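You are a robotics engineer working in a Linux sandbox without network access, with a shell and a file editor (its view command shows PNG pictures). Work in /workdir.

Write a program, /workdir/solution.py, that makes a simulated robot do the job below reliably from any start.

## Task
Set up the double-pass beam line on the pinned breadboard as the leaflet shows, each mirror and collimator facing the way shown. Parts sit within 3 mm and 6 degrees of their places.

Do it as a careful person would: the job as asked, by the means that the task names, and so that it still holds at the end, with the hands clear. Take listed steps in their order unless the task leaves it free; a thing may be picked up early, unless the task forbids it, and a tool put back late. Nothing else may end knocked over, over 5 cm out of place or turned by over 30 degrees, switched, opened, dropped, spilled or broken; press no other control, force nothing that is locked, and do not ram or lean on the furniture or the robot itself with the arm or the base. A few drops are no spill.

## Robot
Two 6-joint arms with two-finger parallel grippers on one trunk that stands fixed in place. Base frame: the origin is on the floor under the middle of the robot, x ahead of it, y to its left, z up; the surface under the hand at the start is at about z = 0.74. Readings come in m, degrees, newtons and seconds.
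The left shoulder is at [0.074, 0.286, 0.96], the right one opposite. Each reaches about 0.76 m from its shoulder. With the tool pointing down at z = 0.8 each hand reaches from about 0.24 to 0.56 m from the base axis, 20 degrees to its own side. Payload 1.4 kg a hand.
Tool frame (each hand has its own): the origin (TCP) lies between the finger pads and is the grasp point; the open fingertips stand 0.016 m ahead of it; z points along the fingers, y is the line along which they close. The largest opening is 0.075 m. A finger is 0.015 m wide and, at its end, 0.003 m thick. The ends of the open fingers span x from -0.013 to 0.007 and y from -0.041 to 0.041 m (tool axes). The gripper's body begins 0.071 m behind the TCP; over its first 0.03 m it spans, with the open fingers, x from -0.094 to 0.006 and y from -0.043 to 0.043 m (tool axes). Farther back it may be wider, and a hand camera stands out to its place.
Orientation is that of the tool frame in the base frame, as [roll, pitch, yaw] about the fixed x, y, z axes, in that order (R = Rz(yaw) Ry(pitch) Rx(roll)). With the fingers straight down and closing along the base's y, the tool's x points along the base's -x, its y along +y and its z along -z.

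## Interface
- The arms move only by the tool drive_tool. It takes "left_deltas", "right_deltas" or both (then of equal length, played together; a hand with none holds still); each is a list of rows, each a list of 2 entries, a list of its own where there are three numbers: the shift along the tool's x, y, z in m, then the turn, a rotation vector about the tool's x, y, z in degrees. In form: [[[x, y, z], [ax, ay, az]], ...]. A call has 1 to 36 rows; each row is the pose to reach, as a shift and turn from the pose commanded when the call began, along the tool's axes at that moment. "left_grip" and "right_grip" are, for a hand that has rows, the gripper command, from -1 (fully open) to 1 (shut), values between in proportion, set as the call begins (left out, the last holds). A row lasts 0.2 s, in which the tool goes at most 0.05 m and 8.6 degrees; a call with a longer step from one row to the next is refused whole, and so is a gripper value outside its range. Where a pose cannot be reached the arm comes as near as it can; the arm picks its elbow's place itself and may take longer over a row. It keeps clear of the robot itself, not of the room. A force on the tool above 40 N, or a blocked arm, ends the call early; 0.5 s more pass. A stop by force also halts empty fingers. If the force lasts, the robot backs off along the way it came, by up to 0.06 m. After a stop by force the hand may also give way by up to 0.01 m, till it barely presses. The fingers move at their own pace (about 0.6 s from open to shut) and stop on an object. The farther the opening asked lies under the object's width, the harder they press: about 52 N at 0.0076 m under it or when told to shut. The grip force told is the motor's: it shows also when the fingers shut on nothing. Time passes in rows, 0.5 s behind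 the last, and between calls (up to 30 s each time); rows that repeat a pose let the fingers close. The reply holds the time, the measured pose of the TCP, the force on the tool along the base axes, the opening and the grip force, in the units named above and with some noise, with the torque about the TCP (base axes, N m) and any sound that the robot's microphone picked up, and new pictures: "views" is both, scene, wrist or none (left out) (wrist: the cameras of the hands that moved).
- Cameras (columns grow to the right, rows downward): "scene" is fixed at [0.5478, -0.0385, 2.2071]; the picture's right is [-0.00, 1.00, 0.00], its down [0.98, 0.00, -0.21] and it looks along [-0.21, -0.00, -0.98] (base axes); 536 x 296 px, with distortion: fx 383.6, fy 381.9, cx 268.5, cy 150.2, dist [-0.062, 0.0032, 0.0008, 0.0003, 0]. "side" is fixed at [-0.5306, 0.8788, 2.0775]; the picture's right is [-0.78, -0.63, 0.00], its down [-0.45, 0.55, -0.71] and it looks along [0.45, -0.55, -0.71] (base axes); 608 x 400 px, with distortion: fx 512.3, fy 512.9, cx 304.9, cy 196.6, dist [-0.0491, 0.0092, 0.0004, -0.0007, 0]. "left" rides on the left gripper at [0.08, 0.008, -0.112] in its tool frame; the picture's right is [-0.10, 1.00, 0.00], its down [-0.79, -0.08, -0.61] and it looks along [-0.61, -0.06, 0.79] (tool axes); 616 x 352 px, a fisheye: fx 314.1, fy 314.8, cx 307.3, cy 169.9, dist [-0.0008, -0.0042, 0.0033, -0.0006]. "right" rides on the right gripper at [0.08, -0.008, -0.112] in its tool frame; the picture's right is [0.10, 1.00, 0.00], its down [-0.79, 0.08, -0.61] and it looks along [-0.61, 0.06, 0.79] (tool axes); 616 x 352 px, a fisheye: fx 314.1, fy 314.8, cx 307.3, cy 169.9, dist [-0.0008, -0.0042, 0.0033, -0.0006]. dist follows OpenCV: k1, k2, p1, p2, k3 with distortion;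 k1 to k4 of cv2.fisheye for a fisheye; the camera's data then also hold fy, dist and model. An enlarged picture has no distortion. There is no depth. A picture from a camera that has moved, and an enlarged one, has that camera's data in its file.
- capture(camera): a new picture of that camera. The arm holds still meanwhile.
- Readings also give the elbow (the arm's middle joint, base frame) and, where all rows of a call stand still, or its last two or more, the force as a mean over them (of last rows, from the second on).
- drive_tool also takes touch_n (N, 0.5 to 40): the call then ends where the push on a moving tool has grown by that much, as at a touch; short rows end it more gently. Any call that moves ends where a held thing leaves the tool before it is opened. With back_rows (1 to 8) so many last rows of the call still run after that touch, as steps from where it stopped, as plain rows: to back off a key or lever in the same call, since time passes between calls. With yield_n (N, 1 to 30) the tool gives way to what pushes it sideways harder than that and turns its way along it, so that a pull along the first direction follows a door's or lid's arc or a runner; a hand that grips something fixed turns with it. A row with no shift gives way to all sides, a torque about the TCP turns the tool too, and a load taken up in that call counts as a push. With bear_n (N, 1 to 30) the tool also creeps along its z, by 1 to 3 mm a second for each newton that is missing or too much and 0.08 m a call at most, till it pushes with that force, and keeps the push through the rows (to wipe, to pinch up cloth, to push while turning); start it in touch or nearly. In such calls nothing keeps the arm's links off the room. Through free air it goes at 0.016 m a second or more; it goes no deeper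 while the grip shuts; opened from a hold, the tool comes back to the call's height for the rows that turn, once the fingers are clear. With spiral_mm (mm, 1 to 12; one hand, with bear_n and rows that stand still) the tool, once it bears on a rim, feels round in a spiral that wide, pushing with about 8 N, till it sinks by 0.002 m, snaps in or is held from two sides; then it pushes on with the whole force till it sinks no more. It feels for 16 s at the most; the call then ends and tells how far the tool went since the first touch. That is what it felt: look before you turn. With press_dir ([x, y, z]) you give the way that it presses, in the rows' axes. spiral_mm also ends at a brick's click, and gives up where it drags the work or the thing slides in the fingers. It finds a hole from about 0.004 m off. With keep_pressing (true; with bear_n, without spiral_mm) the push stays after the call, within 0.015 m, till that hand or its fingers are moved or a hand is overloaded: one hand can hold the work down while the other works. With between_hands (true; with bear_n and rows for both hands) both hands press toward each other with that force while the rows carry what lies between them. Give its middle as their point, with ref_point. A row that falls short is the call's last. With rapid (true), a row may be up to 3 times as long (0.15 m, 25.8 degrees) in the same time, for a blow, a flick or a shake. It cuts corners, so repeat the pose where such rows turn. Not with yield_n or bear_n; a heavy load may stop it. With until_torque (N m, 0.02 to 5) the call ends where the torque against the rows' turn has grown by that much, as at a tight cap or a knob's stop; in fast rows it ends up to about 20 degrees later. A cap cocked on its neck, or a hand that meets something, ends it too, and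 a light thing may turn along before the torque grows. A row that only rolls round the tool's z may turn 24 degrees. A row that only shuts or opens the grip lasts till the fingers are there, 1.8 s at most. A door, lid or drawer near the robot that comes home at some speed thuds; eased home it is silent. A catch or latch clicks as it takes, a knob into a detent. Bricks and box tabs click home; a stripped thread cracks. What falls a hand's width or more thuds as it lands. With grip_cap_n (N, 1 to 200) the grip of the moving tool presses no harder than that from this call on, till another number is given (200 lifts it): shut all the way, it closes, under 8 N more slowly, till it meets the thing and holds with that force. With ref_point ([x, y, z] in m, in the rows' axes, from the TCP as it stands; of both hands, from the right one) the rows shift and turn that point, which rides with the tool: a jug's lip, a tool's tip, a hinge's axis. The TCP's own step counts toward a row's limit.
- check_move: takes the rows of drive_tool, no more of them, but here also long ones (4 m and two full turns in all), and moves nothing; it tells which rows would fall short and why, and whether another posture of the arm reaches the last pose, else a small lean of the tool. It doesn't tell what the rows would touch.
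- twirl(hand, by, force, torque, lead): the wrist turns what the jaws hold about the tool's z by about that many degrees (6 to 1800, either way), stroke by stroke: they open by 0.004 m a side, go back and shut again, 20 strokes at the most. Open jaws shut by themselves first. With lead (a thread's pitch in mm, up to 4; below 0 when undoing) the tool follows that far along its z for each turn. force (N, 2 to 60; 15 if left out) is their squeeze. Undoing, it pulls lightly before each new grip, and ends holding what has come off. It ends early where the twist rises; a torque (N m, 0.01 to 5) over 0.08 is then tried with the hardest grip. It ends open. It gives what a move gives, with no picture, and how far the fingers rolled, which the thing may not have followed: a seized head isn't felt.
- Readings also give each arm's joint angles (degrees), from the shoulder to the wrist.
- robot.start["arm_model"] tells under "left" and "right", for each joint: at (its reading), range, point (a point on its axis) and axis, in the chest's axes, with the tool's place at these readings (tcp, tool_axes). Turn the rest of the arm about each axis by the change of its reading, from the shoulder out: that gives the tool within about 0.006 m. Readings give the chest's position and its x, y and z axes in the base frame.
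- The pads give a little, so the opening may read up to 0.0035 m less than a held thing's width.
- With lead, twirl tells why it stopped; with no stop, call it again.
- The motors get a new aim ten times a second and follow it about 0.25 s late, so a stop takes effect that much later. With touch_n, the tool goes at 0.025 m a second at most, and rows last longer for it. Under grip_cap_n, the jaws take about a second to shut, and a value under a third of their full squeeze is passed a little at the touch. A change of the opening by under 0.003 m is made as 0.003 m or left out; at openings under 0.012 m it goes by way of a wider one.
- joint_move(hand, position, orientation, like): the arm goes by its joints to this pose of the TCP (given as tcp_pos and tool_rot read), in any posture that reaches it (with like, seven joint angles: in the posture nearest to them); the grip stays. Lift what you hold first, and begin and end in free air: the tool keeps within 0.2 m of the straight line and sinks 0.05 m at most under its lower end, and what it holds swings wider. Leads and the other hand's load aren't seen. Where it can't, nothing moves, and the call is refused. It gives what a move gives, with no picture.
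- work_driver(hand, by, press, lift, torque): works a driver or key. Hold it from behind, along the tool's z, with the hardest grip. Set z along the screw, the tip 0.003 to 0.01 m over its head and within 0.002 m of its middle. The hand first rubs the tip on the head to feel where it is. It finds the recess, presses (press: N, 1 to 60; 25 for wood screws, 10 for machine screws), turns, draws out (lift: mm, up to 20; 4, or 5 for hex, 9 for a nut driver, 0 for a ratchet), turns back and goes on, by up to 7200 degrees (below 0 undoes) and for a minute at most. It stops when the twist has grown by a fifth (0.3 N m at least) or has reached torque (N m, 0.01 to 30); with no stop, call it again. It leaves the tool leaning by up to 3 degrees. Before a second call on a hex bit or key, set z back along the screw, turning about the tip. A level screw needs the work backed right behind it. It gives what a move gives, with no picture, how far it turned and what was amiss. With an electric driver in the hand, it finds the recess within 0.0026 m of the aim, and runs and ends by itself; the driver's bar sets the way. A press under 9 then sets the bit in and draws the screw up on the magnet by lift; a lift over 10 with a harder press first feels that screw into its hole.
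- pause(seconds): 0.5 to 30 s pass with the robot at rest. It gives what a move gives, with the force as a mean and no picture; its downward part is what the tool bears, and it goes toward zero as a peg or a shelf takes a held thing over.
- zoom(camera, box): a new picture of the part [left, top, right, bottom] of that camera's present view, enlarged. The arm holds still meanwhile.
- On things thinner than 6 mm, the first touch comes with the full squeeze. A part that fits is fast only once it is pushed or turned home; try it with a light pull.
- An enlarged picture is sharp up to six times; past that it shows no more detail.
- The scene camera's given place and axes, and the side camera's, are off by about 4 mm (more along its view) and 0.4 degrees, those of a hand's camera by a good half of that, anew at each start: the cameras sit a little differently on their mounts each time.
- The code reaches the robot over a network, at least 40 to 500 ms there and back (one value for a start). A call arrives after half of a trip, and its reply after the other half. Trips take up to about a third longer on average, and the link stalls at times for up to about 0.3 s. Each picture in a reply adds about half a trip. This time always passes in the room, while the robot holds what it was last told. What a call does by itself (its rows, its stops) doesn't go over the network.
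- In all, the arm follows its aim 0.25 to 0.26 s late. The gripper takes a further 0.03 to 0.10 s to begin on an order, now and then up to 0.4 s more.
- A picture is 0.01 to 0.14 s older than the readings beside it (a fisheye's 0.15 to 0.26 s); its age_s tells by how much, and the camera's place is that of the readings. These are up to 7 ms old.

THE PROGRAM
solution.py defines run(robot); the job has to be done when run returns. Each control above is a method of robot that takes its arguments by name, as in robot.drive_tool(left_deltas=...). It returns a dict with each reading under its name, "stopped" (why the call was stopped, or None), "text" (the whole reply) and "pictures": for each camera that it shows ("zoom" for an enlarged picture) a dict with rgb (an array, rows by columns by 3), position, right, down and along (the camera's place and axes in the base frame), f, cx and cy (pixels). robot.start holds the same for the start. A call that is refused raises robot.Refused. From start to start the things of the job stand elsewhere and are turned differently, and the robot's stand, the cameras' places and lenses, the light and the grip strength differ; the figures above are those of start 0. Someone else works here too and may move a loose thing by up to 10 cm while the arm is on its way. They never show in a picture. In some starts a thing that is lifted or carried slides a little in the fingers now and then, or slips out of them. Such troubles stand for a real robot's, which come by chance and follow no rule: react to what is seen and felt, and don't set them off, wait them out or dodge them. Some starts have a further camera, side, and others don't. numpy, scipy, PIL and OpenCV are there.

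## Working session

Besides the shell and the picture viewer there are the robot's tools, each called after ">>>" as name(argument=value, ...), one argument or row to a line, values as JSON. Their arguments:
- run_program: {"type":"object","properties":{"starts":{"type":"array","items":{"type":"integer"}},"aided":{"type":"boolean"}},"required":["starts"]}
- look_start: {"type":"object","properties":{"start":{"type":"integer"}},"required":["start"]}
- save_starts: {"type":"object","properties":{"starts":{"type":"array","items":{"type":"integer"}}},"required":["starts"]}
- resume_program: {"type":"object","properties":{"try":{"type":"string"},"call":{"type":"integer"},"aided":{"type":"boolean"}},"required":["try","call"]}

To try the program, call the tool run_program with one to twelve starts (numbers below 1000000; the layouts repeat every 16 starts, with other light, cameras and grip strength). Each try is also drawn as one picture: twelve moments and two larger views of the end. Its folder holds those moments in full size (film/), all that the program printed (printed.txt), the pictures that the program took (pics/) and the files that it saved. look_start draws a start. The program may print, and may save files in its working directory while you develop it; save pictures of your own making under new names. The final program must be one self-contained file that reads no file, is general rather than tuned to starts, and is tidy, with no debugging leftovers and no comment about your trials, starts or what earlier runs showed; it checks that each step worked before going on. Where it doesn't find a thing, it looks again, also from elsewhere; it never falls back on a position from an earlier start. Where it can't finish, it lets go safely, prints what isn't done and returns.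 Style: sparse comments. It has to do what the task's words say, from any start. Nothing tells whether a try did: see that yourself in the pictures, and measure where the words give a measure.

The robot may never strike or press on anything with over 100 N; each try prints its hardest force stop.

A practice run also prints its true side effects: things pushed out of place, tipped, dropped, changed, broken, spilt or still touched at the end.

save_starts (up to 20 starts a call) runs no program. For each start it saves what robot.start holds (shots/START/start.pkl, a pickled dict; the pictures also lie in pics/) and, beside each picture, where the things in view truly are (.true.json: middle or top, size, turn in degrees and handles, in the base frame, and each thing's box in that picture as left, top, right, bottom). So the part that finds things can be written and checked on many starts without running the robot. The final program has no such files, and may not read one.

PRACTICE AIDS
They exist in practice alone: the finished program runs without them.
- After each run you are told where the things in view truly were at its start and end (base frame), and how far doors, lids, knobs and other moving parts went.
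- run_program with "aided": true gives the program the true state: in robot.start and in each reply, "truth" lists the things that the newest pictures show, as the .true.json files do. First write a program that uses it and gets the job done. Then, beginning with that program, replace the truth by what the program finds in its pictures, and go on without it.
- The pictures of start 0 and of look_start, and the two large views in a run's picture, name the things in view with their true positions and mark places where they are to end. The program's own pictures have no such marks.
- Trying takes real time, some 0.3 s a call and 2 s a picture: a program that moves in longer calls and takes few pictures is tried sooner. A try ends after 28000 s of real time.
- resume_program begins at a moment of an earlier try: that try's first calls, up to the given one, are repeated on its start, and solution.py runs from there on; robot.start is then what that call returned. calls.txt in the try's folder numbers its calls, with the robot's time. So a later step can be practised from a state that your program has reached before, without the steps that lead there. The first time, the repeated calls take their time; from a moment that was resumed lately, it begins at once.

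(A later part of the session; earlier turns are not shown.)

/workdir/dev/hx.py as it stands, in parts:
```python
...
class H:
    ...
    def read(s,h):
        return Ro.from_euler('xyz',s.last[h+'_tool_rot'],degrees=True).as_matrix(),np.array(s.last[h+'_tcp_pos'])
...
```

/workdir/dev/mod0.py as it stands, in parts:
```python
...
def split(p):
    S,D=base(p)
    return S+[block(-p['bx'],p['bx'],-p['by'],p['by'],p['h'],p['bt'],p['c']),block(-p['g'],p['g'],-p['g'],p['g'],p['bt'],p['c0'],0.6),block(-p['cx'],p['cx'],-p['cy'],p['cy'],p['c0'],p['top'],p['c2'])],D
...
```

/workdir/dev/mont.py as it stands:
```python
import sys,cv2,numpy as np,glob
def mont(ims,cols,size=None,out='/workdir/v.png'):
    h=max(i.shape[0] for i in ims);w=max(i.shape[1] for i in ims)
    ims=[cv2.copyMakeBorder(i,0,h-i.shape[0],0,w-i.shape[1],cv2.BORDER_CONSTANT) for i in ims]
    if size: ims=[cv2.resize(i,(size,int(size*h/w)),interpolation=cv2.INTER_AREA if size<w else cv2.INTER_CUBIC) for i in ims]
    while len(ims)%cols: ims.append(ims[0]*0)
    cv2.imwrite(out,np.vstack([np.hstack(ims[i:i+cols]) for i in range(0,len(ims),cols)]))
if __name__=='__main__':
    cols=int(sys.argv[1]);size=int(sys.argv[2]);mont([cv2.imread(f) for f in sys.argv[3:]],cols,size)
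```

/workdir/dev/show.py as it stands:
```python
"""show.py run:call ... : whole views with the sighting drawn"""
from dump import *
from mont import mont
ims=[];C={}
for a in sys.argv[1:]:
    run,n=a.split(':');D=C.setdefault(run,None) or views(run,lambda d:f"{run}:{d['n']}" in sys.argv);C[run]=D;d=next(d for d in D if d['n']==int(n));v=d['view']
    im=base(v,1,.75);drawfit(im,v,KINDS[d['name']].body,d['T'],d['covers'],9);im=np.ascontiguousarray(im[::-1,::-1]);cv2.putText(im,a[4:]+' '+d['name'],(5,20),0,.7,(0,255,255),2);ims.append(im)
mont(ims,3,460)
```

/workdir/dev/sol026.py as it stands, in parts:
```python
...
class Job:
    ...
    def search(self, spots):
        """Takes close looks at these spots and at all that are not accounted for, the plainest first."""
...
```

View /workdir/runs/026_start85/film.png

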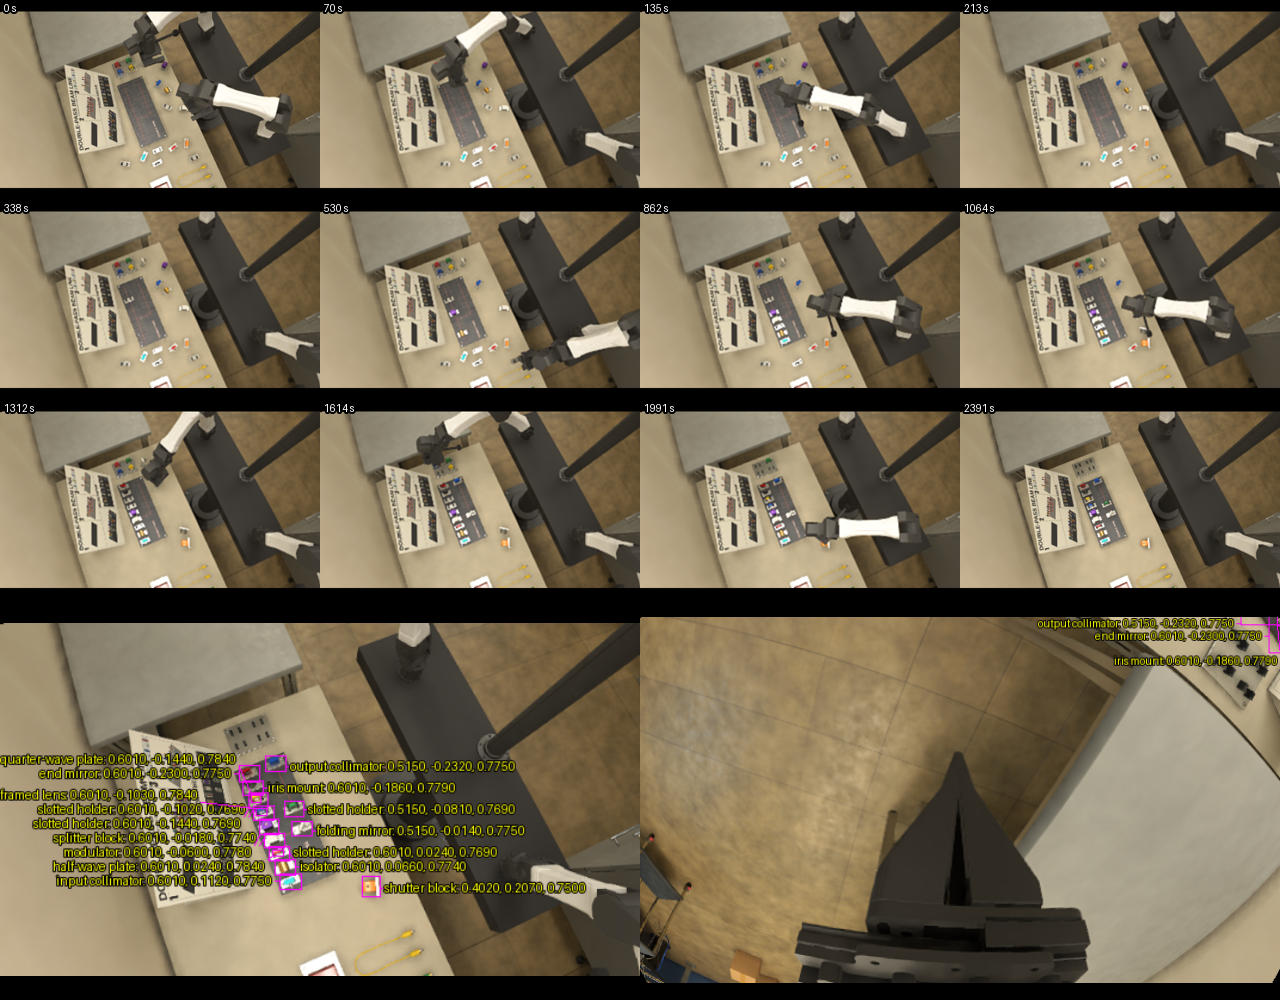

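```bash
cd /workdir; sed -n 563,664p runs/026_start86/log.txt | grep -v "reach mm\| board \|home_in" | cut -c1-130 | head -64; cat /tmp/d1.txt /tmp/d2.txt | grep -v "^the"
```

```text
== CARRY yellow f>15 r c0.9 tilt35/35 w6 room104/27
[775 1681s]  sight yellow frame 0.83 [ 0.44 -1.82  0.39  0.02  0.32  0.44] z -5.6
[778 1685s]  sight yellow frame 0.81 [ 0.5  -0.13 -0.55 -0.01  0.03 -0.07] z -6.1
[780 1688s]  grip 0 -> 5.0
[783 1696s]  load 0.63 [0.2, -0.7, -0.0, -0.1, 0.1, 0.0]  
[786 1702s]  load 0.67 [0.6, -0.7, -0.5, -0.2, 0.1, 0.0]  
[786 1702s]  off goal [-1.1   2.8  37.13  1.24  0.3  -0.75] corr [ 0.04 -0.05  0.5 ]
[789 1708s]  load 0.67 [0.4, -0.7, -0.3, -0.2, 0.0, 0.1]  
[789 1708s]  off goal [-1.    1.46 32.56  0.78  0.2  -0.73] corr [-0.   -0.23  0.74]
[791 1720s]  shake [-1.13 -0.93 -0.63]
[793 1723s]  load 0.74 [-5.3, 0.3, 5.2, -0.3, -2.6, -0.4] SLID 
[793 1723s]  off goal [-0.99  6.48 -0.53  1.67 -0.89  0.61] corr [-0.33 -0.01  0.7 ]
[793 1723s]  PRESS False
[797 1734s]  load 0.73 [13.4, -1.1, -7.1, 1.0, 37.8, -1.6] SLID 
[797 1735s]  off goal [  1.36 -14.37  31.16 -37.2   -1.61   1.18] corr [-0.11 -0.02  0.08]
[801 1747s]  load 0.64 [-27.4, 0.2, 3.9, -0.2, -23.6, 0.2] SLID 
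[801 1747s]  off goal [-0.06 13.33 51.34 23.85 -0.24 -0.59] corr [ 0.78 -0.09  1.22]
[805 1758s]  load 0.73 [16.5, 1.1, 10.5, 0.1, 16.3, 0.4] SLID 
[805 1758s]  off goal [ -3.37   1.75  20.25 -15.04   1.05   0.25] corr [ 2.49  0.27 -0.45]
[809 1769s]  load 0.60 [0.0, 0.1, 0.0, -0.0, 0.0, 0.0]  
[809 1769s]  off goal [-1.28 -1.54 29.92  0.41  0.34 -0.04] corr [0. 0. 0.]
[812 1776s]  load 0.60 [0.0, 0.1, 0.0, -0.0, 0.0, 0.0]  UNSEEN
[812 1777s]  off goal [-1.49  2.1  35.34  1.67  0.59 -0.36] corr [0. 0. 0.]
[814 1788s]  shake [-0.86  0.74 -2.21]
[816 1791s]  load 0.63 [0.1, 0.1, 0.0, -0.1, 0.0, 0.1]  
[816 1791s]  off goal [-2.86 -0.78 25.71  1.21 -0.6  -0.5 ] corr [0. 0. 0.]
[816 1791s]  PRESS False
[820 1801s]  load 0.60 [0.0, 0.0, 0.0, -0.0, -0.0, 0.0]  
[820 1801s]  off goal [-1.04  1.21 30.34  0.64  0.39  0.05] corr [-0.  0. -0.]
[825 1813s]  load 0.60 [0.0, 0.1, 0.0, -0.0, 0.0, 0.0]  
[825 1813s]  off goal [ 0.29  0.71 29.73  0.42  0.27 -0.1 ] corr [-0.  0.  0.]
[827 1826s]  shake [-0.75 -0.71 -2.38]
[829 1829s]  load 0.69 [0.0, 0.1, 0.0, -0.0, 0.0, 0.1]  
[829 1829s]  off goal [ 0.61 -0.06 24.89  0.1  -0.31  0.12] corr [-0.  0.  0.]
[829 1829s]  PRESS False
[833 1839s]  load 0.69 [0.0, 0.1, 0.0, -0.0, 0.0, 0.1]  UNSEEN
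[833 1839s]  off goal [-0.82  4.48 30.23  1.02  0.53  0.19] corr [ 0.  0. -0.]
[834 1842s]  load 0.69 [0.0, 0.1, 0.0, -0.0, 0.0, 0.1]  UNSEEN
[834 1842s]  off goal [-0.82  4.48 30.23  1.02  0.53  0.19] corr [ 0.  0. -0.]
[836 1854s]  shake [ 2.36  0.32 -9.22]
[837 1861s]  shake [10.3   0.8  13.18]
[838 1868s]  shake [10.18  0.76 13.13]
[840 1871s]  load 0.60 [-30.4, -0.1, -8.0, -0.8, -32.8, 1.2] SLID 
[840 1871s]  off goal [ 0.27 20.38 48.09 35.93  1.13 -0.65] corr [0.38 0.25 0.92]
[840 1871s]  PRESS False
[844 1882s]  load 0.79 [17.1, 1.3, 14.0, -0.5, 14.7, -0.0] SLID 
[844 1882s]  off goal [ -3.64  -1.36  19.42 -12.99   0.86   0.53] corr [0.17 0.06 0.25]
[848 1893s]  load 0.61 [0.0, 0.0, 0.2, -0.0, 0.2, -0.1]  
[848 1893s]  off goal [-2.94  3.25 32.03  0.6   0.45  0.45] corr [0.86 0.25 0.7 ]
[854 1906s]  load 0.60 [0.0, -0.0, 0.0, -0.0, 0.0, -0.0]  
[854 1906s]  off goal [ 0.08  1.56 31.57  0.61 -0.34 -0.16] corr [ 0.72 -0.15  0.43]
[856 1917s]  shake [-1.51 -0.44 -2.28]
[857 1923s]  shake [-0.46 -0.91  0.14]
[859 1925s]  load 0.67 [0.1, 0.1, 0.1, -0.1, 0.0, -0.1]  
[859 1926s]  off goal [ 0.17  0.46 23.04 -0.19 -1.7   0.48] corr [0.74 0.65 0.42]
[859 1926s]  PRESS False
[860 1929s] !! perform: the yellow frame did not go home
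[863 1938s]  load 0.61 [0.2, -0.1, 0.3, 0.0, 0.1, -0.2]  
[866 1945s]  grip 18 -> 18.0
[867 1947s] 
== CARRY yellow f>15 r c2.8 tilt50/50 w6 room33/82
[870 1951s]  sight yellow frame 0.06 [ 0.09 -1.21 -0.06  0.01  0.02  1.59] z -12.1
[870 1951s] !! perform: the yellow frame is not where it was seen
[924 1989s]  identify [-167. -102.] ['yellow frame'] ('yellow frame', array([-166., -108.,  -12.]), 0, 0.95)
```

```bash
cd /workdir; grep -n "CARRY\|!!" runs/026_start77/log.txt | cut -c1-150 | grep -B1 -A1 "!!"; echo;  grep -n "CARRY\|!!" runs/026_start82/log.txt | cut -c1-150 | grep -B1 -A1 "!!"; echo; grep -n "CARRY\|!!" runs/026_start81/log.txt | cut -c1-150 | grep -B1 -A1 "!!"; ls runs/026*/views.pkl
```

```text
153:== CARRY input co>0 l c1.3 tilt35/35 w30 room19/33
160:[276 651s] !! perform: the fingers did not get round the input collimator
162:== CARRY input co>0 r c1.8 tilt35/35 w14 room12/22
--
215:== CARRY iris>7 r c3.6 tilt50/50 w7 room11/74
220:[344 814s] !! perform: the fingers did not get round the iris
222:== CARRY iris>7 r c3.6 tilt35/35 w30 room20/38
--
358:== CARRY holder>10 l c1.0 tilt35/35 w14 room56/29
366:[496 1109s] !! perform: the left arm was stopped: stopped in row 8 (left hand): the held thing left the tool; the commanded pose is now the measur
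369:== CARRY holder>10 l c1.0 tilt35/35 w14 room70/29
--
451:== CARRY blue fra>14 r c0.4 tilt15/15 w6 room70/42
587:[758 1679s] !! perform: the blue frame did not go home
592:== CARRY blue fra>14 r c0.7 tilt30/30 w6 room54/93
594:[768 1701s] !! perform: the blue frame is not where it was seen
600:== CARRY blue fra>14 r c0.4 tilt15/15 w6 room60/42
628:== CARRY yellow f>15 r c0.4 tilt10/10 w6 room75/31
678:[888 1915s] !! perform: the yellow frame did not go home
683:== CARRY yellow f>15 r c0.5 tilt25/25 w6 room53/91
685:[898 1938s] !! perform: the yellow frame is not where it was seen
691:== CARRY green fr>16 r c0.4 tilt10/10 w6 room71/65

415:== CARRY red fram>13 r c3.2 tilt50/50 w6 room84/22
507:[683 1501s] !! reach: the right arm was stopped: stopped in row 6 (right hand): the force on the tool passed its limit at 40 N (the readings are f
508:[683 1501s] !! perform: the right arm was stopped: stopped in row 6 (right hand): the force on the tool passed its limit at 40 N (the readings are
539:== CARRY red fram>13 l c0.9 tilt35/35 w6 room48/38
--
601:== CARRY yellow f>15 r c0.6 tilt25/25 w6 room99/24
747:[925 2087s] !! perform: the yellow frame did not go home
752:== CARRY yellow f>15 r c0.9 tilt25/25 w6 room16/24
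754:[936 2112s] !! perform: the yellow frame is not where it was seen
760:== CARRY yellow f>15 r c0.6 tilt25/25 w6 room44/24

364:== CARRY output c>12 r c0.5 tilt5/5 w14 room28/59
366:[485 1201s] !! perform: the output collimator is not where it was seen
369:== CARRY output c>12 r c0.5 tilt10/10 w14 room32/72
417:[543 1338s] !! perform: the output collimator did not go home
421:== CARRY output c>12 r c0.7 tilt5/5 w14 room45/34ls: cannot access 'runs/026*/views.pkl': No such file or directory
```

```bash
cd /workdir; sed -n '153,161p;215,232p' runs/026_start77/log.txt | cut -c1-130; echo; sed -n 415,512p runs/026_start82/log.txt | grep "load\|PRESS\|!!" | cut -c1-110; echo; sed -n 369,420p runs/026_start81/log.txt | grep -v "reach mm" | cut -c1-130; cat /tmp/d1.txt /tmp/d2.txt; ps aux | grep dump.py | head -3
```

```text
== CARRY input co>0 l c1.3 tilt35/35 w30 room19/33
[267 634s]  sight input collimator 0.71 [ 1.64  0.75 -0.47 -0.19  0.25 -0.09] z -12.6
[269 637s]  reach mm [ 4.79 -2.18  1.13] give -0.007
[270 639s]  sight input collimator 0.70 [-0.11  0.34 -0.01  0.22  0.03  0.4 ] z -12.6
[272 643s]  home_in True 2 nudges [-0.1  -0.4  -0.05]
[273 645s]  reach mm [ 0.76 -0.78  5.71] give -0.007
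[276 651s]  home_in False 3 nudges [-1.13 -1.36 -0.03]
[276 651s] !! perform: the fingers did not get round the input collimator
[277 654s] 
== CARRY iris>7 r c3.6 tilt50/50 w7 room11/74
[341 809s]  sight iris 0.72 [ 0.87 -0.72 -0.58  0.01 -0.41 -0.33] z -12.5
[343 813s]  reach mm [-2.35 -2.09 -8.  ] give -0.010
[344 814s]  sight iris 0.66 [ 0.42  1.08 -0.07 -0.08  0.3  -0.43] z -12.6
[344 814s]  home_in False 0 nudges [-0.89 -0.18 -0.58]
[344 814s] !! perform: the fingers did not get round the iris
[345 816s] 
== CARRY iris>7 r c3.6 tilt35/35 w30 room20/38
[348 820s]  sight iris 0.73 [-0.68 -1.05  0.36  0.16 -0.23  0.28] z -12.2
[350 823s]  reach mm [ 3.76 -0.39  3.4 ] give -0.010
[351 824s]  sight iris 0.73 [-0.    0.19 -0.36 -0.03  0.05  0.04] z -12.6
[353 826s]  home_in True 2 nudges [ 0.26 -0.   -0.18]
[354 828s]  reach mm [6.42 1.74 7.79] give -0.008
[355 830s]  home_in True 1 nudges [ 0.15  0.33 -0.2 ]
[356 831s]  grip 0 -> 28.4
[359 837s]  load 0.71 [0.5, 0.1, -0.8, -0.1, -0.0, 0.3]  
[361 842s]  reach mm [-4.77  0.44 -5.81] give 0.007
[362 843s]  load 0.72 [0.5, 0.1, -0.6, -0.3, 0.0, 0.1]  

[598 1291s]  load 0.66 [-0.2, -0.7, -0.2, -0.2, 0.0, 0.1]  
[601 1297s]  load 0.68 [0.1, -0.7, -0.2, -0.3, -0.0, 0.2]  
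[607 1309s]  load 0.72 [0.0, -0.6, -0.1, -0.3, -0.0, 0.2]  
[613 1320s]  load 0.72 [-0.0, -0.6, -0.1, -0.3, -0.0, 0.2]  
[618 1341s]  load 0.70 [-7.4, -0.2, 8.7, -0.1, -2.6, -0.1] SLID 
[618 1341s]  PRESS False
[622 1351s]  load 0.60 [0.0, 0.1, 0.0, -0.2, 0.0, 0.1]  
[628 1364s]  load 0.62 [0.0, 0.1, -0.2, -0.1, -0.0, 0.1]  
[632 1378s]  load 0.68 [-0.0, 0.1, 0.1, -0.1, 0.0, 0.1]  
[632 1378s]  PRESS False
[636 1386s]  load 0.64 [-0.0, 0.1, 0.1, -0.1, 0.0, 0.1]  
[641 1395s]  load 0.60 [-0.0, 0.1, 0.1, -0.1, 0.0, 0.1]  
[645 1407s]  load 0.65 [-0.0, 0.1, 0.1, -0.1, 0.0, 0.1]  
[645 1407s]  PRESS False
[649 1415s]  load 0.62 [-0.0, 0.1, -0.2, -0.1, -0.0, 0.1]  
[652 1421s]  load 0.61 [-0.0, 0.1, -0.1, -0.1, -0.0, 0.1]  
[656 1435s]  load 0.66 [0.0, 0.0, 0.0, -0.1, 0.0, 0.1]  
[656 1435s]  PRESS False
[660 1444s]  load 0.61 [0.0, 0.1, -0.1, -0.1, -0.0, 0.1]  
[663 1449s]  load 0.61 [-0.0, 0.1, -0.2, -0.1, -0.0, 0.1]  
[667 1462s]  load 0.70 [0.0, 0.0, -0.1, -0.1, -0.0, 0.1]  
[667 1462s]  PRESS False
[671 1470s]  load 0.63 [-0.0, 0.1, -0.2, -0.1, -0.0, 0.1]  
[676 1480s]  load 0.62 [0.0, 0.1, -0.3, -0.1, -0.0, 0.1]  
[680 1493s]  load 0.68 [-0.0, 0.0, 0.1, -0.1, 0.0, 0.0]  
[680 1494s]  PRESS False
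[683 1501s] !! reach: the right arm was stopped: stopped in row 6 (right hand): the force on the tool passed i
[683 1501s] !! perform: the right arm was stopped: stopped in row 6 (right hand): the force on the tool passed
[687 1509s]  load 0.71 [6.8, -0.4, -9.1, -0.6, 0.2, 0.3] SLID 
[690 1516s]  load 0.72 [0.3, 0.1, -0.3, -0.0, 0.0, 0.0]  

== CARRY output c>12 r c0.5 tilt10/10 w14 room32/72
[499 1225s]  sight output collimator 0.76 [ 0.78 -2.43 -0.04 -0.29 -0.05 -0.13] z -12.5
[502 1229s]  sight output collimator 0.73 [-0.4   0.82  0.66  0.01  0.   -0.4 ] z -11.9
[503 1230s]  home_in True 1 nudges [-0.21  0.19  0.36]
[504 1232s]  home_in True 0 nudges [-0.1   0.29  0.25]
[505 1233s]  grip 0 -> 13.1
[508 1244s]  load 0.69 [-0.9, -0.7, -0.5, -0.1, 0.0, -0.2]  
[511 1251s]  load 0.77 [-0.9, -0.7, -0.5, -0.0, -0.0, -0.1]  
[511 1251s]  board ('0.68 n570', [-2.03, -0.83, -0.82, -0.1, 0.27, -0.01], [0.11, 0.04, 0.18, 0.1, 0.09, 0.04])
[511 1251s]  off goal [ 4.21 -5.66 15.05 -1.48 -0.98  0.11] corr [2.05 0.82 0.33]
[512 1254s]  home_in True 1 nudges [0.23 0.05 0.1 ]
[513 1255s]  load 0.76 [-0.9, -0.7, -0.5, 0.0, -0.0, -0.1]  
[513 1255s]  board ('0.68 n558', [-1.69, -1.3, -0.75, -0.14, 0.24, -0.05], [0.12, 0.05, 0.19, 0.11, 0.1, 0.05])
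[513 1255s]  off goal [ 2.36 -2.74 14.98 -0.94 -0.5   0.05] corr [1.84 1.26 0.18]
[515 1266s]  shake [ 0.12  1.37 -2.75]
[517 1269s]  load 0.70 [-1.3, -0.8, -3.7, 0.7, -6.4, -0.2] SLID 
[517 1269s]  board ('0.68 n456', [-2.0, -0.23, -0.17, -0.08, 0.18, 0.07], [0.12, 0.05, 0.2, 0.12, 0.1, 0.05])
[517 1269s]  off goal [ 0.29 -0.36  2.96 -6.11  1.14  0.16] corr [ 1.81  0.28 -0.18]
[517 1269s]  PRESS False
[521 1279s]  load 0.71 [0.1, -0.1, -0.0, 0.1, 0.0, 0.0]  
[521 1280s]  board ('0.67 n520', [-2.74, -0.78, -0.65, -0.15, 0.31, 0.08], [0.11, 0.06, 0.2, 0.13, 0.1, 0.05])
[521 1280s]  off goal [-0.84 -0.86 12.58 -0.6   0.36 -0.  ] corr [ 2.51  0.83 -0.02]
[526 1292s]  home_in True 5 nudges [-0.04 -0.13 -0.04]
[527 1293s]  load 0.70 [0.0, -0.1, 0.1, 0.1, 0.0, 0.0]  
[527 1293s]  board ('0.68 n519', [-2.41, -0.77, -0.61, -0.1, 0.32, -0.0], [0.11, 0.05, 0.2, 0.12, 0.09, 0.04])
[527 1293s]  off goal [ 0.62 -1.42 13.17 -0.51 -0.23  0.02] corr [2.41 0.76 0.1 ]
[529 1304s]  shake [ 0.93  0.12 -0.75]
[531 1306s]  load 0.70 [-0.0, -0.1, 0.1, 0.0, -0.0, 0.0]  
[531 1306s]  board ('0.71 n461', [-1.71, -1.13, -0.25, -0.11, 0.24, -0.04], [0.11, 0.05, 0.2, 0.13, 0.1, 0.05])
[531 1306s]  off goal [ 0.17 -0.58  5.65  0.17 -0.13  0.08] corr [ 1.83  1.1  -0.25]
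[531 1306s]  PRESS False
[535 1316s]  load 0.72 [-0.0, -0.1, -0.0, 0.1, -0.0, 0.0]  
[535 1316s]  board ('0.69 n544', [-2.35, -0.34, -0.31, -0.07, 0.27, 0.03], [0.11, 0.05, 0.19, 0.12, 0.09, 0.04])
[535 1316s]  off goal [ 3.16 -3.07 13.17 -0.96 -0.75 -0.03] corr [ 2.26  0.36 -0.09]
[537 1321s]  home_in True 2 nudges [0.12 0.14 0.05]
[538 1322s]  load 0.72 [-0.1, -0.1, 0.0, 0.1, -0.0, 0.0]  
[538 1322s]  board ('0.69 n536', [-2.59, -0.41, -0.56, -0.09, 0.3, 0.05], [0.11, 0.05, 0.19, 0.11, 0.09, 0.04])
[538 1322s]  off goal [ 1.86 -3.22 13.07 -1.05 -0.33 -0.06] corr [2.43 0.44 0.07]
[540 1332s]  shake [ 3.31  1.63 -0.57]
[542 1335s]  load 0.70 [-0.1, -0.1, 0.0, 0.1, -0.0, 0.0]  
[542 1335s]  board ('0.69 n526', [-2.18, -0.48, -0.26, -0.11, 0.22, 0.08], [0.11, 0.05, 0.19, 0.12, 0.09, 0.04])
[542 1335s]  off goal [ 1.81 -2.84 11.96 -0.75 -0.15  0.32] corr [ 1.94  0.53 -0.23]
[542 1335s]  PRESS False
[543 1338s] !! perform: the output collimator did not go home
[548 1359s]  grip 22 -> 22.2
[549 1361s] 
agent     9605  0.0  0.0   4320  2656 ?        S    19:12   0:00 grep dump.py
```

```bash
cd /workdir; sleep 420; ls runs/026*/views.pkl; cat /tmp/d1.txt /tmp/d2.txt | grep -v "^the"; sed -n 380,392p runs/026_start85/calls.txt | cut -c1-200
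```

```text
runs/026_start77/views.pkl
runs/026_start78/views.pkl
runs/026_start80/views.pkl
runs/026_start81/views.pkl
runs/026_start82/views.pkl
runs/026_start85/views.pkl
runs/026_start86/views.pkl
204
218
218
173
192
250
202
380 904.1 s drive_tool
381 910.1 s drive_tool
382 910.3 s zoom
383 913.8 s drive_tool
384 922.0 s drive_tool
385 922.3 s zoom
386 925.0 s drive_tool
387 929.0 s drive_tool
388 930.3 s drive_tool
389 933.9 s drive_tool
390 940.4 s drive_tool
391 948.4 s drive_tool
392 949.8 s drive_tool
```

```bash
cd /workdir/dev; export OMP_NUM_THREADS=1; python3 show.py 026_start85:382 026_start85:385 026_start85:617 026_start80:531 026_start78:641 026_start78:374
```

```text
(no output)
```

View /workdir/v.png

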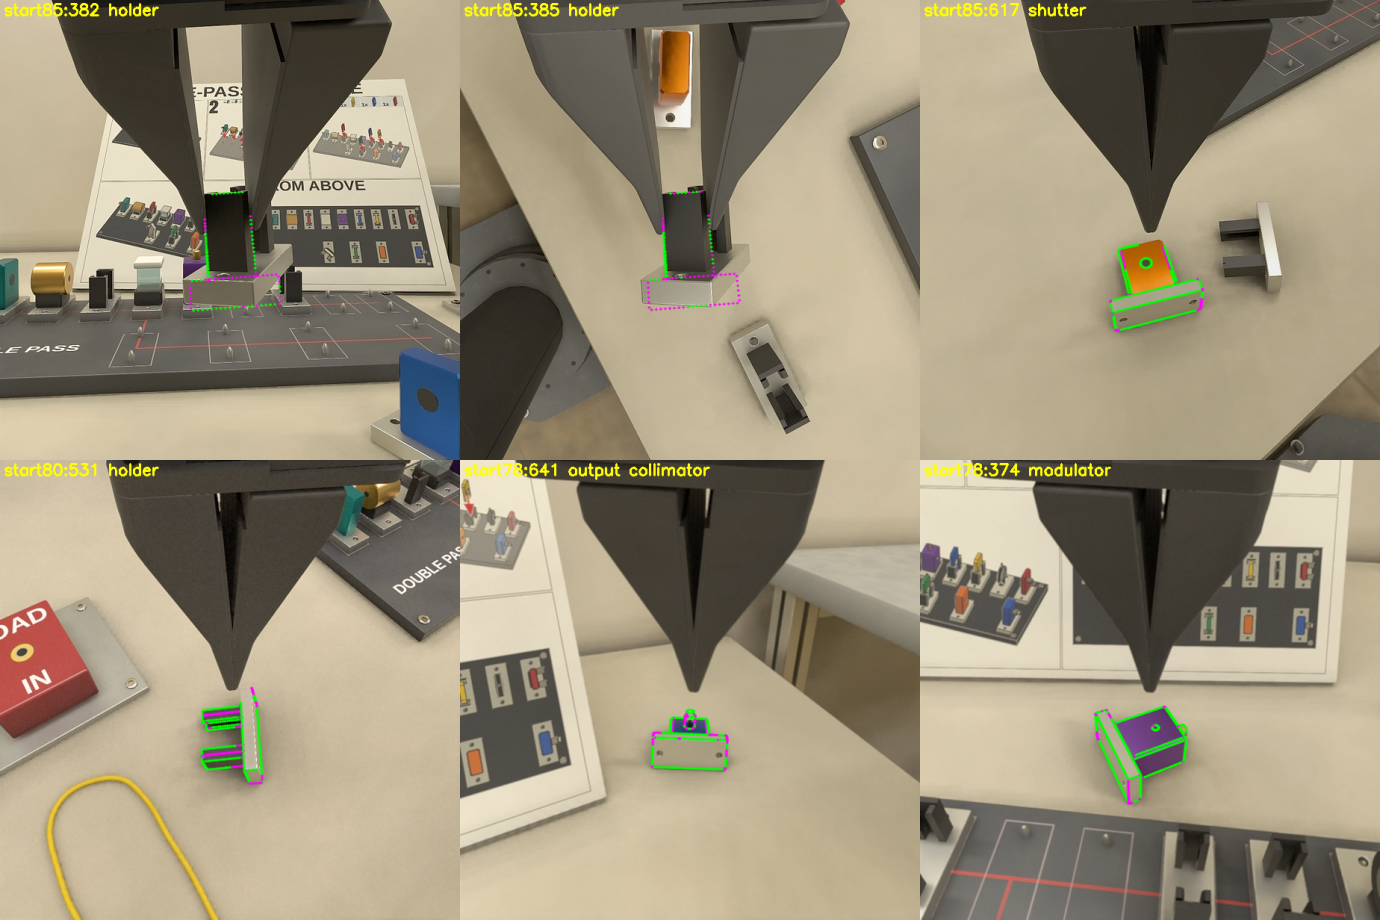

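```bash
cd /workdir/dev; cat > t42.py <<'E'
import re,glob,collections,numpy as np
W={6:5.9,7:7.4,10:10.45,14:13.8,24:23.7,28:28,29:29,30:30,34:34.1}
G=collections.defaultdict(list)
for f in sorted(glob.glob('../runs/02[456]*/log.txt')):
    for blk in open(f).read().split('== CARRY')[1:]:
        h=blk.split('\n')[0];m=re.search(r'grip 0 -> ([\d.]+)',blk)
        if not m: continue
        w=int(re.search(r' w(\d+)',h)[1]);G[h.split('>')[0][:7],w].append(float(m[1]))
        if 'skew' in h: print('SKEW',f[8:19],h,m[1],re.findall(r'load (.*)',blk)[:1])
        if 'left the tool' in blk or 'has slipped' in blk:
            n=int(re.search(r'\[(\d+) \d+s\]  grip 0',blk)[1]);k=int(re.search(r'\[(\d+) \d+s\] !!',blk)[1]);print('DROP',f[8:19],h,n,k,re.search(r'row \d+',blk) and re.search(r'row \d+',blk)[0])
for k,v in sorted(G.items()): print(k,len(v),np.percentile(v,[0,10,50,90,100]).round(1))
E
python3 t42.py; grep -h SLID ../runs/02[456]*/log.txt | wc -l; python3 - <<'E'
import re,glob
for f in sorted(glob.glob('/workdir/runs/02[456]*/log.txt')):
    for blk in open(f).read().split('== CARRY')[1:]:
        h=blk.split('\n')[0]
        if 'fra' in h or 'fr>' in h: continue
        L=blk.split('\n');first=True
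        for i,l in enumerate(L):
            if 'SLID' in l: print(f[14:25],h[:45],l.split('load')[1][:-6],'after press' if any('shake' in x for x in L[i-3:i]) else '')
E
```

```text
SKEW 024_start53  holder>None l c3.5 tilt50/50 w14 room17/45 skew30 14.8 ['0.62 [6.7, 1.7, -4.2, -0.4, 9.7, 0.8] SLID ']
DROP 024_start53  end mirr>None l c3.3 tilt10/10 w28 room74/31 460 462 row 9
SKEW 024_start53  end mirr>None r c5.8 tilt56/45 w28 room47/26 skew-15 26.9 ['0.60 [-3.4, 1.0, 5.2, -1.3, 1.2, -1.3] SLID ']
DROP 024_start53  output c>12 r c0.5 tilt10/10 w14 room83/75 573 574 row 7
SKEW 024_start54  isolator>None l c4.8 tilt55/55 w28 room14/29 skew-15 27.5 ['0.62 [-0.8, 0.4, 1.2, 0.4, 0.2, -0.0]  ']
DROP 025_start65  modulato>4 l c0.7 tilt25/25 w24 room76/36 182 183 row 7
SKEW 025_start69  holder>None l c3.5 tilt50/50 w14 room16/45 skew30 14.6 ['0.60 [9.6, 1.1, -7.2, 0.4, 14.6, 0.3] SLID ']
SKEW 025_start69  holder>None l c5.3 tilt60/60 w34 room18/27 skew-30 35.3 ['0.60 [0.0, 0.0, 0.0, 0.0, -0.0, 0.0]  UNSEEN']
SKEW 025_start70  isolator>None l c5.0 tilt55/55 w28 room13/37 skew-15 27.6 ['0.66 [-1.5, -0.3, 2.3, 0.2, 1.6, -0.9] SLID ']
SKEW 025_start73  modulato>None r c2.8 tilt35/35 w30 room19/43 skew-15 29.8 ['0.60 [-2.6, 0.2, 0.4, -1.3, -0.8, -2.8] SLID ']
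DROP 026_start77  holder>10 l c1.0 tilt35/35 w14 room56/29 495 496 row 8
DROP 026_start78  modulato>4 r c0.7 tilt20/20 w30 room44/57 317 318 row 12
SKEW 026_start78  modulato>None r c3.5 tilt45/45 w30 room20/47 skew-30 0.0 []
DROP 026_start78  output c>12 r c0.7 tilt25/25 w30 room26/37 536 537 row 8
DROP 026_start78  output c>12 r c0.7 tilt25/25 w30 room28/37 586 587 row 11
SKEW 026_start78  modulato>None r c3.6 tilt50/40 w30 room99/48 skew15 29.0 ['0.73 [-3.5, 0.3, 2.0, -0.8, -0.5, -0.1] SLID ']
DROP 026_start80  holder>10 l c0.4 tilt15/15 w14 room83/32 475 476 row 10
SKEW 026_start85  holder>None l c3.6 tilt50/50 w14 room17/40 skew30 14.5 ['0.73 [14.8, 1.3, -12.9, -0.5, 20.2, 0.8] SLID ']
SKEW 026_start85  holder>None l c3.6 tilt56/45 w34 room22/42 skew30 6.6 []
SKEW 026_start85  holder>None l c3.6 tilt56/45 w34 room22/41 skew15 33.1 ['0.68 [-2.7, 0.1, 4.6, -0.0, -1.4, -0.2] SLID ']
SKEW 026_start86  isolator>None l c5.0 tilt55/55 w28 room14/37 skew-15 27.4 ['0.60 [-0.3, -0.2, -0.2, 0.7, 0.0, 0.4]  ']
(' blue f', 6) 28 [4.8 4.9 5.  5.1 5.2]
(' end mi', 10) 15 [7.9 8.  8.1 8.2 8.2]
(' end mi', 28) 45 [26.9 26.9 27.  27.2 27.3]
(' foldin', 10) 11 [7.9 8.  8.1 8.2 8.2]
(' foldin', 28) 18 [26.9 26.9 27.  27.1 27.1]
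(' green ', 6) 28 [4.8 4.9 5.  5.1 5.3]
(' holder', 14) 110 [12.9 13.  13.2 13.3 14.8]
(' holder', 34) 16 [ 6.6 33.2 33.5 33.8 35.3]
(' input ', 14) 31 [12.9 13.  13.1 13.3 13.3]
(' input ', 30) 16 [28.9 29.  29.1 29.2 29.3]
(' iris', 7) 33 [6.8 7.  7.  7.1 7.2]
(' iris', 30) 2 [28.4 28.4 28.6 28.8 28.9]
(' isolat', 28) 33 [27.  27.3 27.4 27.5 27.6]
(' modula', 24) 30 [23.1 23.2 23.3 23.4 23.5]
(' modula', 30) 10 [ 0.  26.1 29.3 29.4 29.8]
(' output', 14) 22 [13.  13.  13.1 13.3 13.3]
(' output', 30) 12 [29.  29.  29.1 29.2 29.3]
(' red fr', 6) 33 [4.8 4.9 5.  5.1 5.2]
(' shutte', 14) 25 [12.9 13.  13.1 13.2 13.3]
(' shutte', 30) 3 [29.  29.  29.1 29.2 29.2]
(' splitt', 24) 32 [23.1 23.1 23.2 23.4 23.4]
(' yellow', 6) 31 [4.8 4.9 5.  5.1 5.2]
88
024_start50  output c>12 r c0.6 tilt5/5 w30 room81/23  0.66 [1.1, 0.0, -0.8, -0.4, 2.5, -0.1] 
024_start53  holder>None l c3.5 tilt50/50 w14 room17/45 s  0.62 [6.7, 1.7, -4.2, -0.4, 9.7, 0.8] 
024_start53  end mirr>None r c5.8 tilt56/45 w28 room47/26  0.60 [-3.4, 1.0, 5.2, -1.3, 1.2, -1.3] 
024_start53  output c>12 r c0.5 tilt10/10 w14 room85/75  0.63 [1.1, -0.5, -0.8, -0.2, 5.7, 0.3] 
024_start53  output c>12 r c0.5 tilt10/10 w14 room85/75  0.60 [-0.7, 0.1, 0.3, -0.1, -1.1, -0.1] after press
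024_start53  shutter>11 r c0.8 tilt30/30 w14 room22/87  0.87 [-0.7, -0.3, -1.6, -0.4, -0.7, 0.2] after press
024_start53  folding >9 r c1.4 tilt30/30 w28 room57/19  0.63 [-1.3, -0.3, -0.2, -0.7, -0.7, -0.3] after press
024_start54  input co>0 l c1.2 tilt35/35 w14 room102/26  0.69 [3.0, 0.4, -0.2, 0.3, 6.8, 0.7] 
024_start54  isolator>1 l c1.4 tilt40/40 w28 room51/21  0.76 [-2.1, -0.1, 0.0, 0.8, -8.0, -0.3] 
024_start54  folding >9 r c2.2 tilt30/30 w10 room80/40  0.60 [-0.8, -0.9, -0.5, 0.3, -0.7, -0.0] after press
024_start56  holder>5 l c1.1 tilt35/35 w14 room45/28  0.75 [-0.8, 0.6, -0.2, 0.1, 0.9, 0.1] 
024_start57  iris>7 r c0.5 tilt20/20 w7 room68/28  0.88 [-0.2, 0.1, 0.2, 0.2, -1.1, 0.3] after press
025_start64  holder>2 l c0.4 tilt15/15 w14 room82/39  0.82 [-1.2, 0.2, 1.1, 0.4, -0.2, 0.8] after press
025_start66  iris>7 r c0.5 tilt20/20 w7 room83/25  0.76 [-7.4, -0.5, 0.4, 0.4, -5.0, 0.0] after press
025_start66  iris>7 r c0.5 tilt20/20 w7 room83/25  0.79 [7.4, -0.0, -3.5, -0.4, 4.1, -0.3] 
025_start66  holder>10 l c1.1 tilt35/35 w14 room40/55  0.75 [-0.2, 0.1, 0.8, 0.1, 0.6, -0.8] after press
025_start66  folding >9 l c1.1 tilt30/30 w28 room26/75  0.60 [-0.7, -0.1, -0.4, -0.0, -0.7, -0.3] after press
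025_start67  iris>7 r c0.5 tilt5/5 w7 room79/59  0.80 [1.7, -0.3, -0.9, -0.7, 3.8, -0.1] after press
025_start67  shutter>11 r c0.4 tilt15/15 w14 room28/82  0.84 [-0.4, -0.2, -0.9, -0.2, -1.1, -0.3] after press
025_start67  folding >9 r c0.6 tilt10/10 w28 room41/31  0.63 [-0.2, -0.5, -1.0, 0.5, -0.1, -0.1] after press
025_start68  iris>7 r c0.4 tilt10/10 w7 room57/40  0.76 [2.1, 0.3, -1.7, -0.9, 4.5, 0.2] after press
025_start68  holder>6 r c1.5 tilt40/40 w34 room19/44  0.60 [0.7, -0.0, -0.3, -1.5, -0.3, -1.5] 
025_start69  holder>None l c3.5 tilt50/50 w14 room16/45 s  0.60 [9.6, 1.1, -7.2, 0.4, 14.6, 0.3] 
025_start69  holder>5 r c3.9 tilt55/55 w34 room18/17  0.60 [-0.4, -0.5, 1.4, -1.3, -0.3, -1.4] 
025_start69  iris>7 r c0.5 tilt20/20 w7 room86/41  0.83 [-0.2, -0.3, -1.2, 0.3, -1.3, -0.0] after press
025_start69  output c>12 r c0.5 tilt10/10 w14 room84/75  0.66 [-0.4, -0.3, -2.2, 0.0, -1.9, 0.2] after press
025_start70  isolator>None l c5.0 tilt55/55 w28 room13/37  0.66 [-1.5, -0.3, 2.3, 0.2, 1.6, -0.9] 
025_start70  iris>7 r c1.0 tilt35/35 w7 room55/42  0.80 [6.0, -0.6, 1.0, -0.2, 4.6, 0.2] 
025_start70  isolator>1 l c1.4 tilt40/40 w28 room31/21  0.74 [2.5, -0.1, -3.2, 0.6, 2.7, 0.3] 
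025_start70  output c>12 r c0.9 tilt0/0 w30 room41/20  0.69 [1.4, -0.5, -1.3, -0.1, 0.9, 0.2] after press
025_start71  end mirr>8 r c0.7 tilt20/20 w28 room36/27  0.64 [0.9, 0.3, 4.9, -0.4, -1.7, -0.2] 
025_start71  isolator>1 r c1.9 tilt20/20 w28 room22/22  0.75 [0.2, 0.1, -2.4, 0.3, -0.7, -0.0] after press
025_start71  folding >9 r c0.6 tilt10/10 w28 room33/33  0.62 [-0.4, -0.4, -0.9, 0.5, -0.2, 0.1] after press
025_start72  modulato>4 l c0.8 tilt30/30 w24 room58/28  0.73 [0.3, 0.8, -1.0, -1.0, 1.0, -0.0] after press
025_start72  folding >9 r c2.2 tilt30/30 w10 room27/36  0.60 [1.8, -1.8, -3.8, 0.0, -0.5, -0.2] after press
025_start72  folding >9 r c2.2 tilt30/30 w10 room27/36  0.60 [-1.9, 0.1, 3.3, 0.2, -0.5, 0.2] 
025_start73  iris>7 r c0.5 tilt20/20 w7 room68/29  0.82 [0.1, -0.4, -3.3, 0.0, -1.1, -0.1] 
025_start73  modulato>None r c2.8 tilt35/35 w30 room19/43  0.60 [-2.6, 0.2, 0.4, -1.3, -0.8, -2.8] 
025_start73  folding >9 r c2.0 tilt20/20 w10 room65/47  0.63 [-1.4, -0.9, 0.2, -0.1, -1.3, 0.0] after press
025_start75  shutter>11 l c0.4 tilt10/10 w14 room60/30  0.78 [0.2, 0.2, -2.8, 0.1, -1.9, -0.1] after press
025_start75  shutter>11 l c0.4 tilt10/10 w14 room60/30  0.77 [-0.7, -0.1, 1.7, 0.1, 0.4, 0.1] after press
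026_start76  input co>0 l c0.6 tilt20/20 w30 room33/67  0.64 [2.1, 0.5, 0.3, 0.2, -0.1, 0.1] 
026_start76  iris>7 r c3.0 tilt0/0 w30 room34/55  0.64 [2.0, -0.9, -2.2, 0.5, 1.7, -1.3] 
026_start77  end mirr>8 r c0.6 tilt10/10 w28 room74/36  0.69 [3.6, 0.3, 9.4, -0.2, 2.6, 0.1] 
026_start77  yellow f>15 r c0.4 tilt10/10 w6 room75/31  0.60 [8.9, 0.0, 4.4, -0.4, 6.6, 1.0] 
026_start77  yellow f>15 r c0.4 tilt10/10 w6 room75/31  0.60 [-30.2, 2.3, -0.4, -1.2, -18.8, 0.3] after press
026_start77  yellow f>15 r c0.4 tilt10/10 w6 room75/31  0.65 [28.4, -2.5, 3.1, 1.8, 20.6, -0.7] 
026_start78  splitter>3 r c0.9 tilt10/10 w24 room47/34  0.74 [1.8, -0.6, 3.6, 0.3, 2.7, 0.3] 
026_start78  shutter>11 r c0.4 tilt10/10 w14 room65/83  0.77 [0.7, -0.1, -2.1, -0.6, 1.6, -0.1] after press
026_start78  modulato>None r c3.6 tilt50/40 w30 room99/48  0.73 [-3.5, 0.3, 2.0, -0.8, -0.5, -0.1] 
026_start79  holder>5 l c1.1 tilt35/35 w14 room57/31  0.81 [-0.3, 0.7, -0.2, 0.3, 0.7, 0.4] 
026_start79  iris>7 r c1.1 tilt35/35 w7 room19/88  0.72 [1.2, -0.0, -2.6, -0.8, 0.0, 0.0] after press
026_start79  input co>0 l c0.5 tilt10/10 w14 room58/38  0.61 [1.6, 0.8, -0.7, -0.1, 5.0, 0.4] after press
026_start79  shutter>11 r c0.4 tilt10/10 w14 room65/68  0.83 [-0.2, 0.0, -2.3, -0.6, -4.9, -0.1] after press
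026_start79  output c>12 r c0.5 tilt10/10 w14 room74/79  0.81 [3.1, -0.0, 0.4, -0.2, 3.8, -0.3] 
026_start80  holder>6 r c1.3 tilt40/40 w34 room31/43  0.62 [5.3, -0.3, 6.4, -0.2, 0.2, 0.2] 
026_start80  iris>None l c2.9 tilt45/45 w7 room11/60  0.83 [-3.4, 0.5, -2.5, -0.3, -0.1, -0.1] 
026_start80  iris>7 r c0.4 tilt10/10 w7 room84/63  0.92 [-0.2, -0.3, -1.4, -0.1, -1.4, 0.0] after press
026_start81  output c>12 r c0.5 tilt10/10 w14 room32/72  0.70 [-1.3, -0.8, -3.7, 0.7, -6.4, -0.2] after press
026_start82  holder>10 l c1.0 tilt35/35 w14 room53/55  0.75 [-0.9, 0.2, 1.8, -0.1, 1.5, -1.1] after press
026_start82  folding >9 l c1.1 tilt30/30 w28 room23/75  0.60 [0.2, -0.1, -1.5, 0.4, -0.8, -0.3] after press
026_start82  yellow f>15 r c0.6 tilt25/25 w6 room99/24  0.71 [-13.2, 0.2, 14.0, 0.2, -4.5, -0.7] after press
026_start85  holder>2 l c1.0 tilt35/35 w14 room27/39  0.76 [-0.9, -0.1, 0.5, 0.2, 0.2, -0.1] after press
026_start85  input co>None l c2.2 tilt30/30 w30 room24/86  0.78 [-4.5, -0.8, -2.6, 1.0, -0.5, -0.4] 
026_start85  holder>None l c3.6 tilt50/50 w14 room17/40 s  0.73 [14.8, 1.3, -12.9, -0.5, 20.2, 0.8] 
026_start85  iris>7 r c0.5 tilt20/20 w7 room85/42  0.85 [-0.8, -0.5, -1.1, -0.2, -1.7, 0.1] after press
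026_start85  output c>12 r c0.5 tilt10/10 w14 room84/75  0.73 [-0.6, -0.3, -2.0, -0.2, -1.6, -0.3] 
026_start85  holder>None l c3.6 tilt56/45 w34 room22/41 s  0.68 [-2.7, 0.1, 4.6, -0.0, -1.4, -0.2] 
026_start86  yellow f>15 r c0.9 tilt35/35 w6 room104/27  0.74 [-5.3, 0.3, 5.2, -0.3, -2.6, -0.4] after press
026_start86  yellow f>15 r c0.9 tilt35/35 w6 room104/27  0.73 [13.4, -1.1, -7.1, 1.0, 37.8, -1.6] 
026_start86  yellow f>15 r c0.9 tilt35/35 w6 room104/27  0.64 [-27.4, 0.2, 3.9, -0.2, -23.6, 0.2] 
026_start86  yellow f>15 r c0.9 tilt35/35 w6 room104/27  0.73 [16.5, 1.1, 10.5, 0.1, 16.3, 0.4] 
026_start86  yellow f>15 r c0.9 tilt35/35 w6 room104/27  0.60 [-30.4, -0.1, -8.0, -0.8, -32.8, 1.2] after press
026_start86  yellow f>15 r c0.9 tilt35/35 w6 room104/27  0.79 [17.1, 1.3, 14.0, -0.5, 14.7, -0.0] 
026_start86  yellow f>15 r c0.9 tilt35/35 w6 room56/27  0.68 [-0.4, -0.3, 8.3, 0.4, -0.2, -0.8] after press
026_start88  holder>6 l c1.9 tilt40/40 w14 room38/18  0.75 [-0.1, 0.5, -0.4, -0.1, 0.9, 0.3] after press
026_start88  output c>12 r c0.5 tilt10/10 w14 room85/63  0.84 [-1.6, -0.6, -0.6, 0.1, -1.7, 0.1] after press
026_start88  holder>10 l c0.9 tilt30/30 w34 room22/52  0.60 [-0.8, 0.2, 0.3, -0.1, 0.1, 0.2] after press
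026_start88  folding >9 r c2.2 tilt30/30 w10 room25/36  0.60 [-0.9, -1.3, 0.0, 0.2, -1.1, 0.1] after press
026_start90  splitter>3 l c0.9 tilt5/5 w24 room47/52  0.79 [3.6, 0.3, 4.8, -0.3, 4.9, -0.5] 
```

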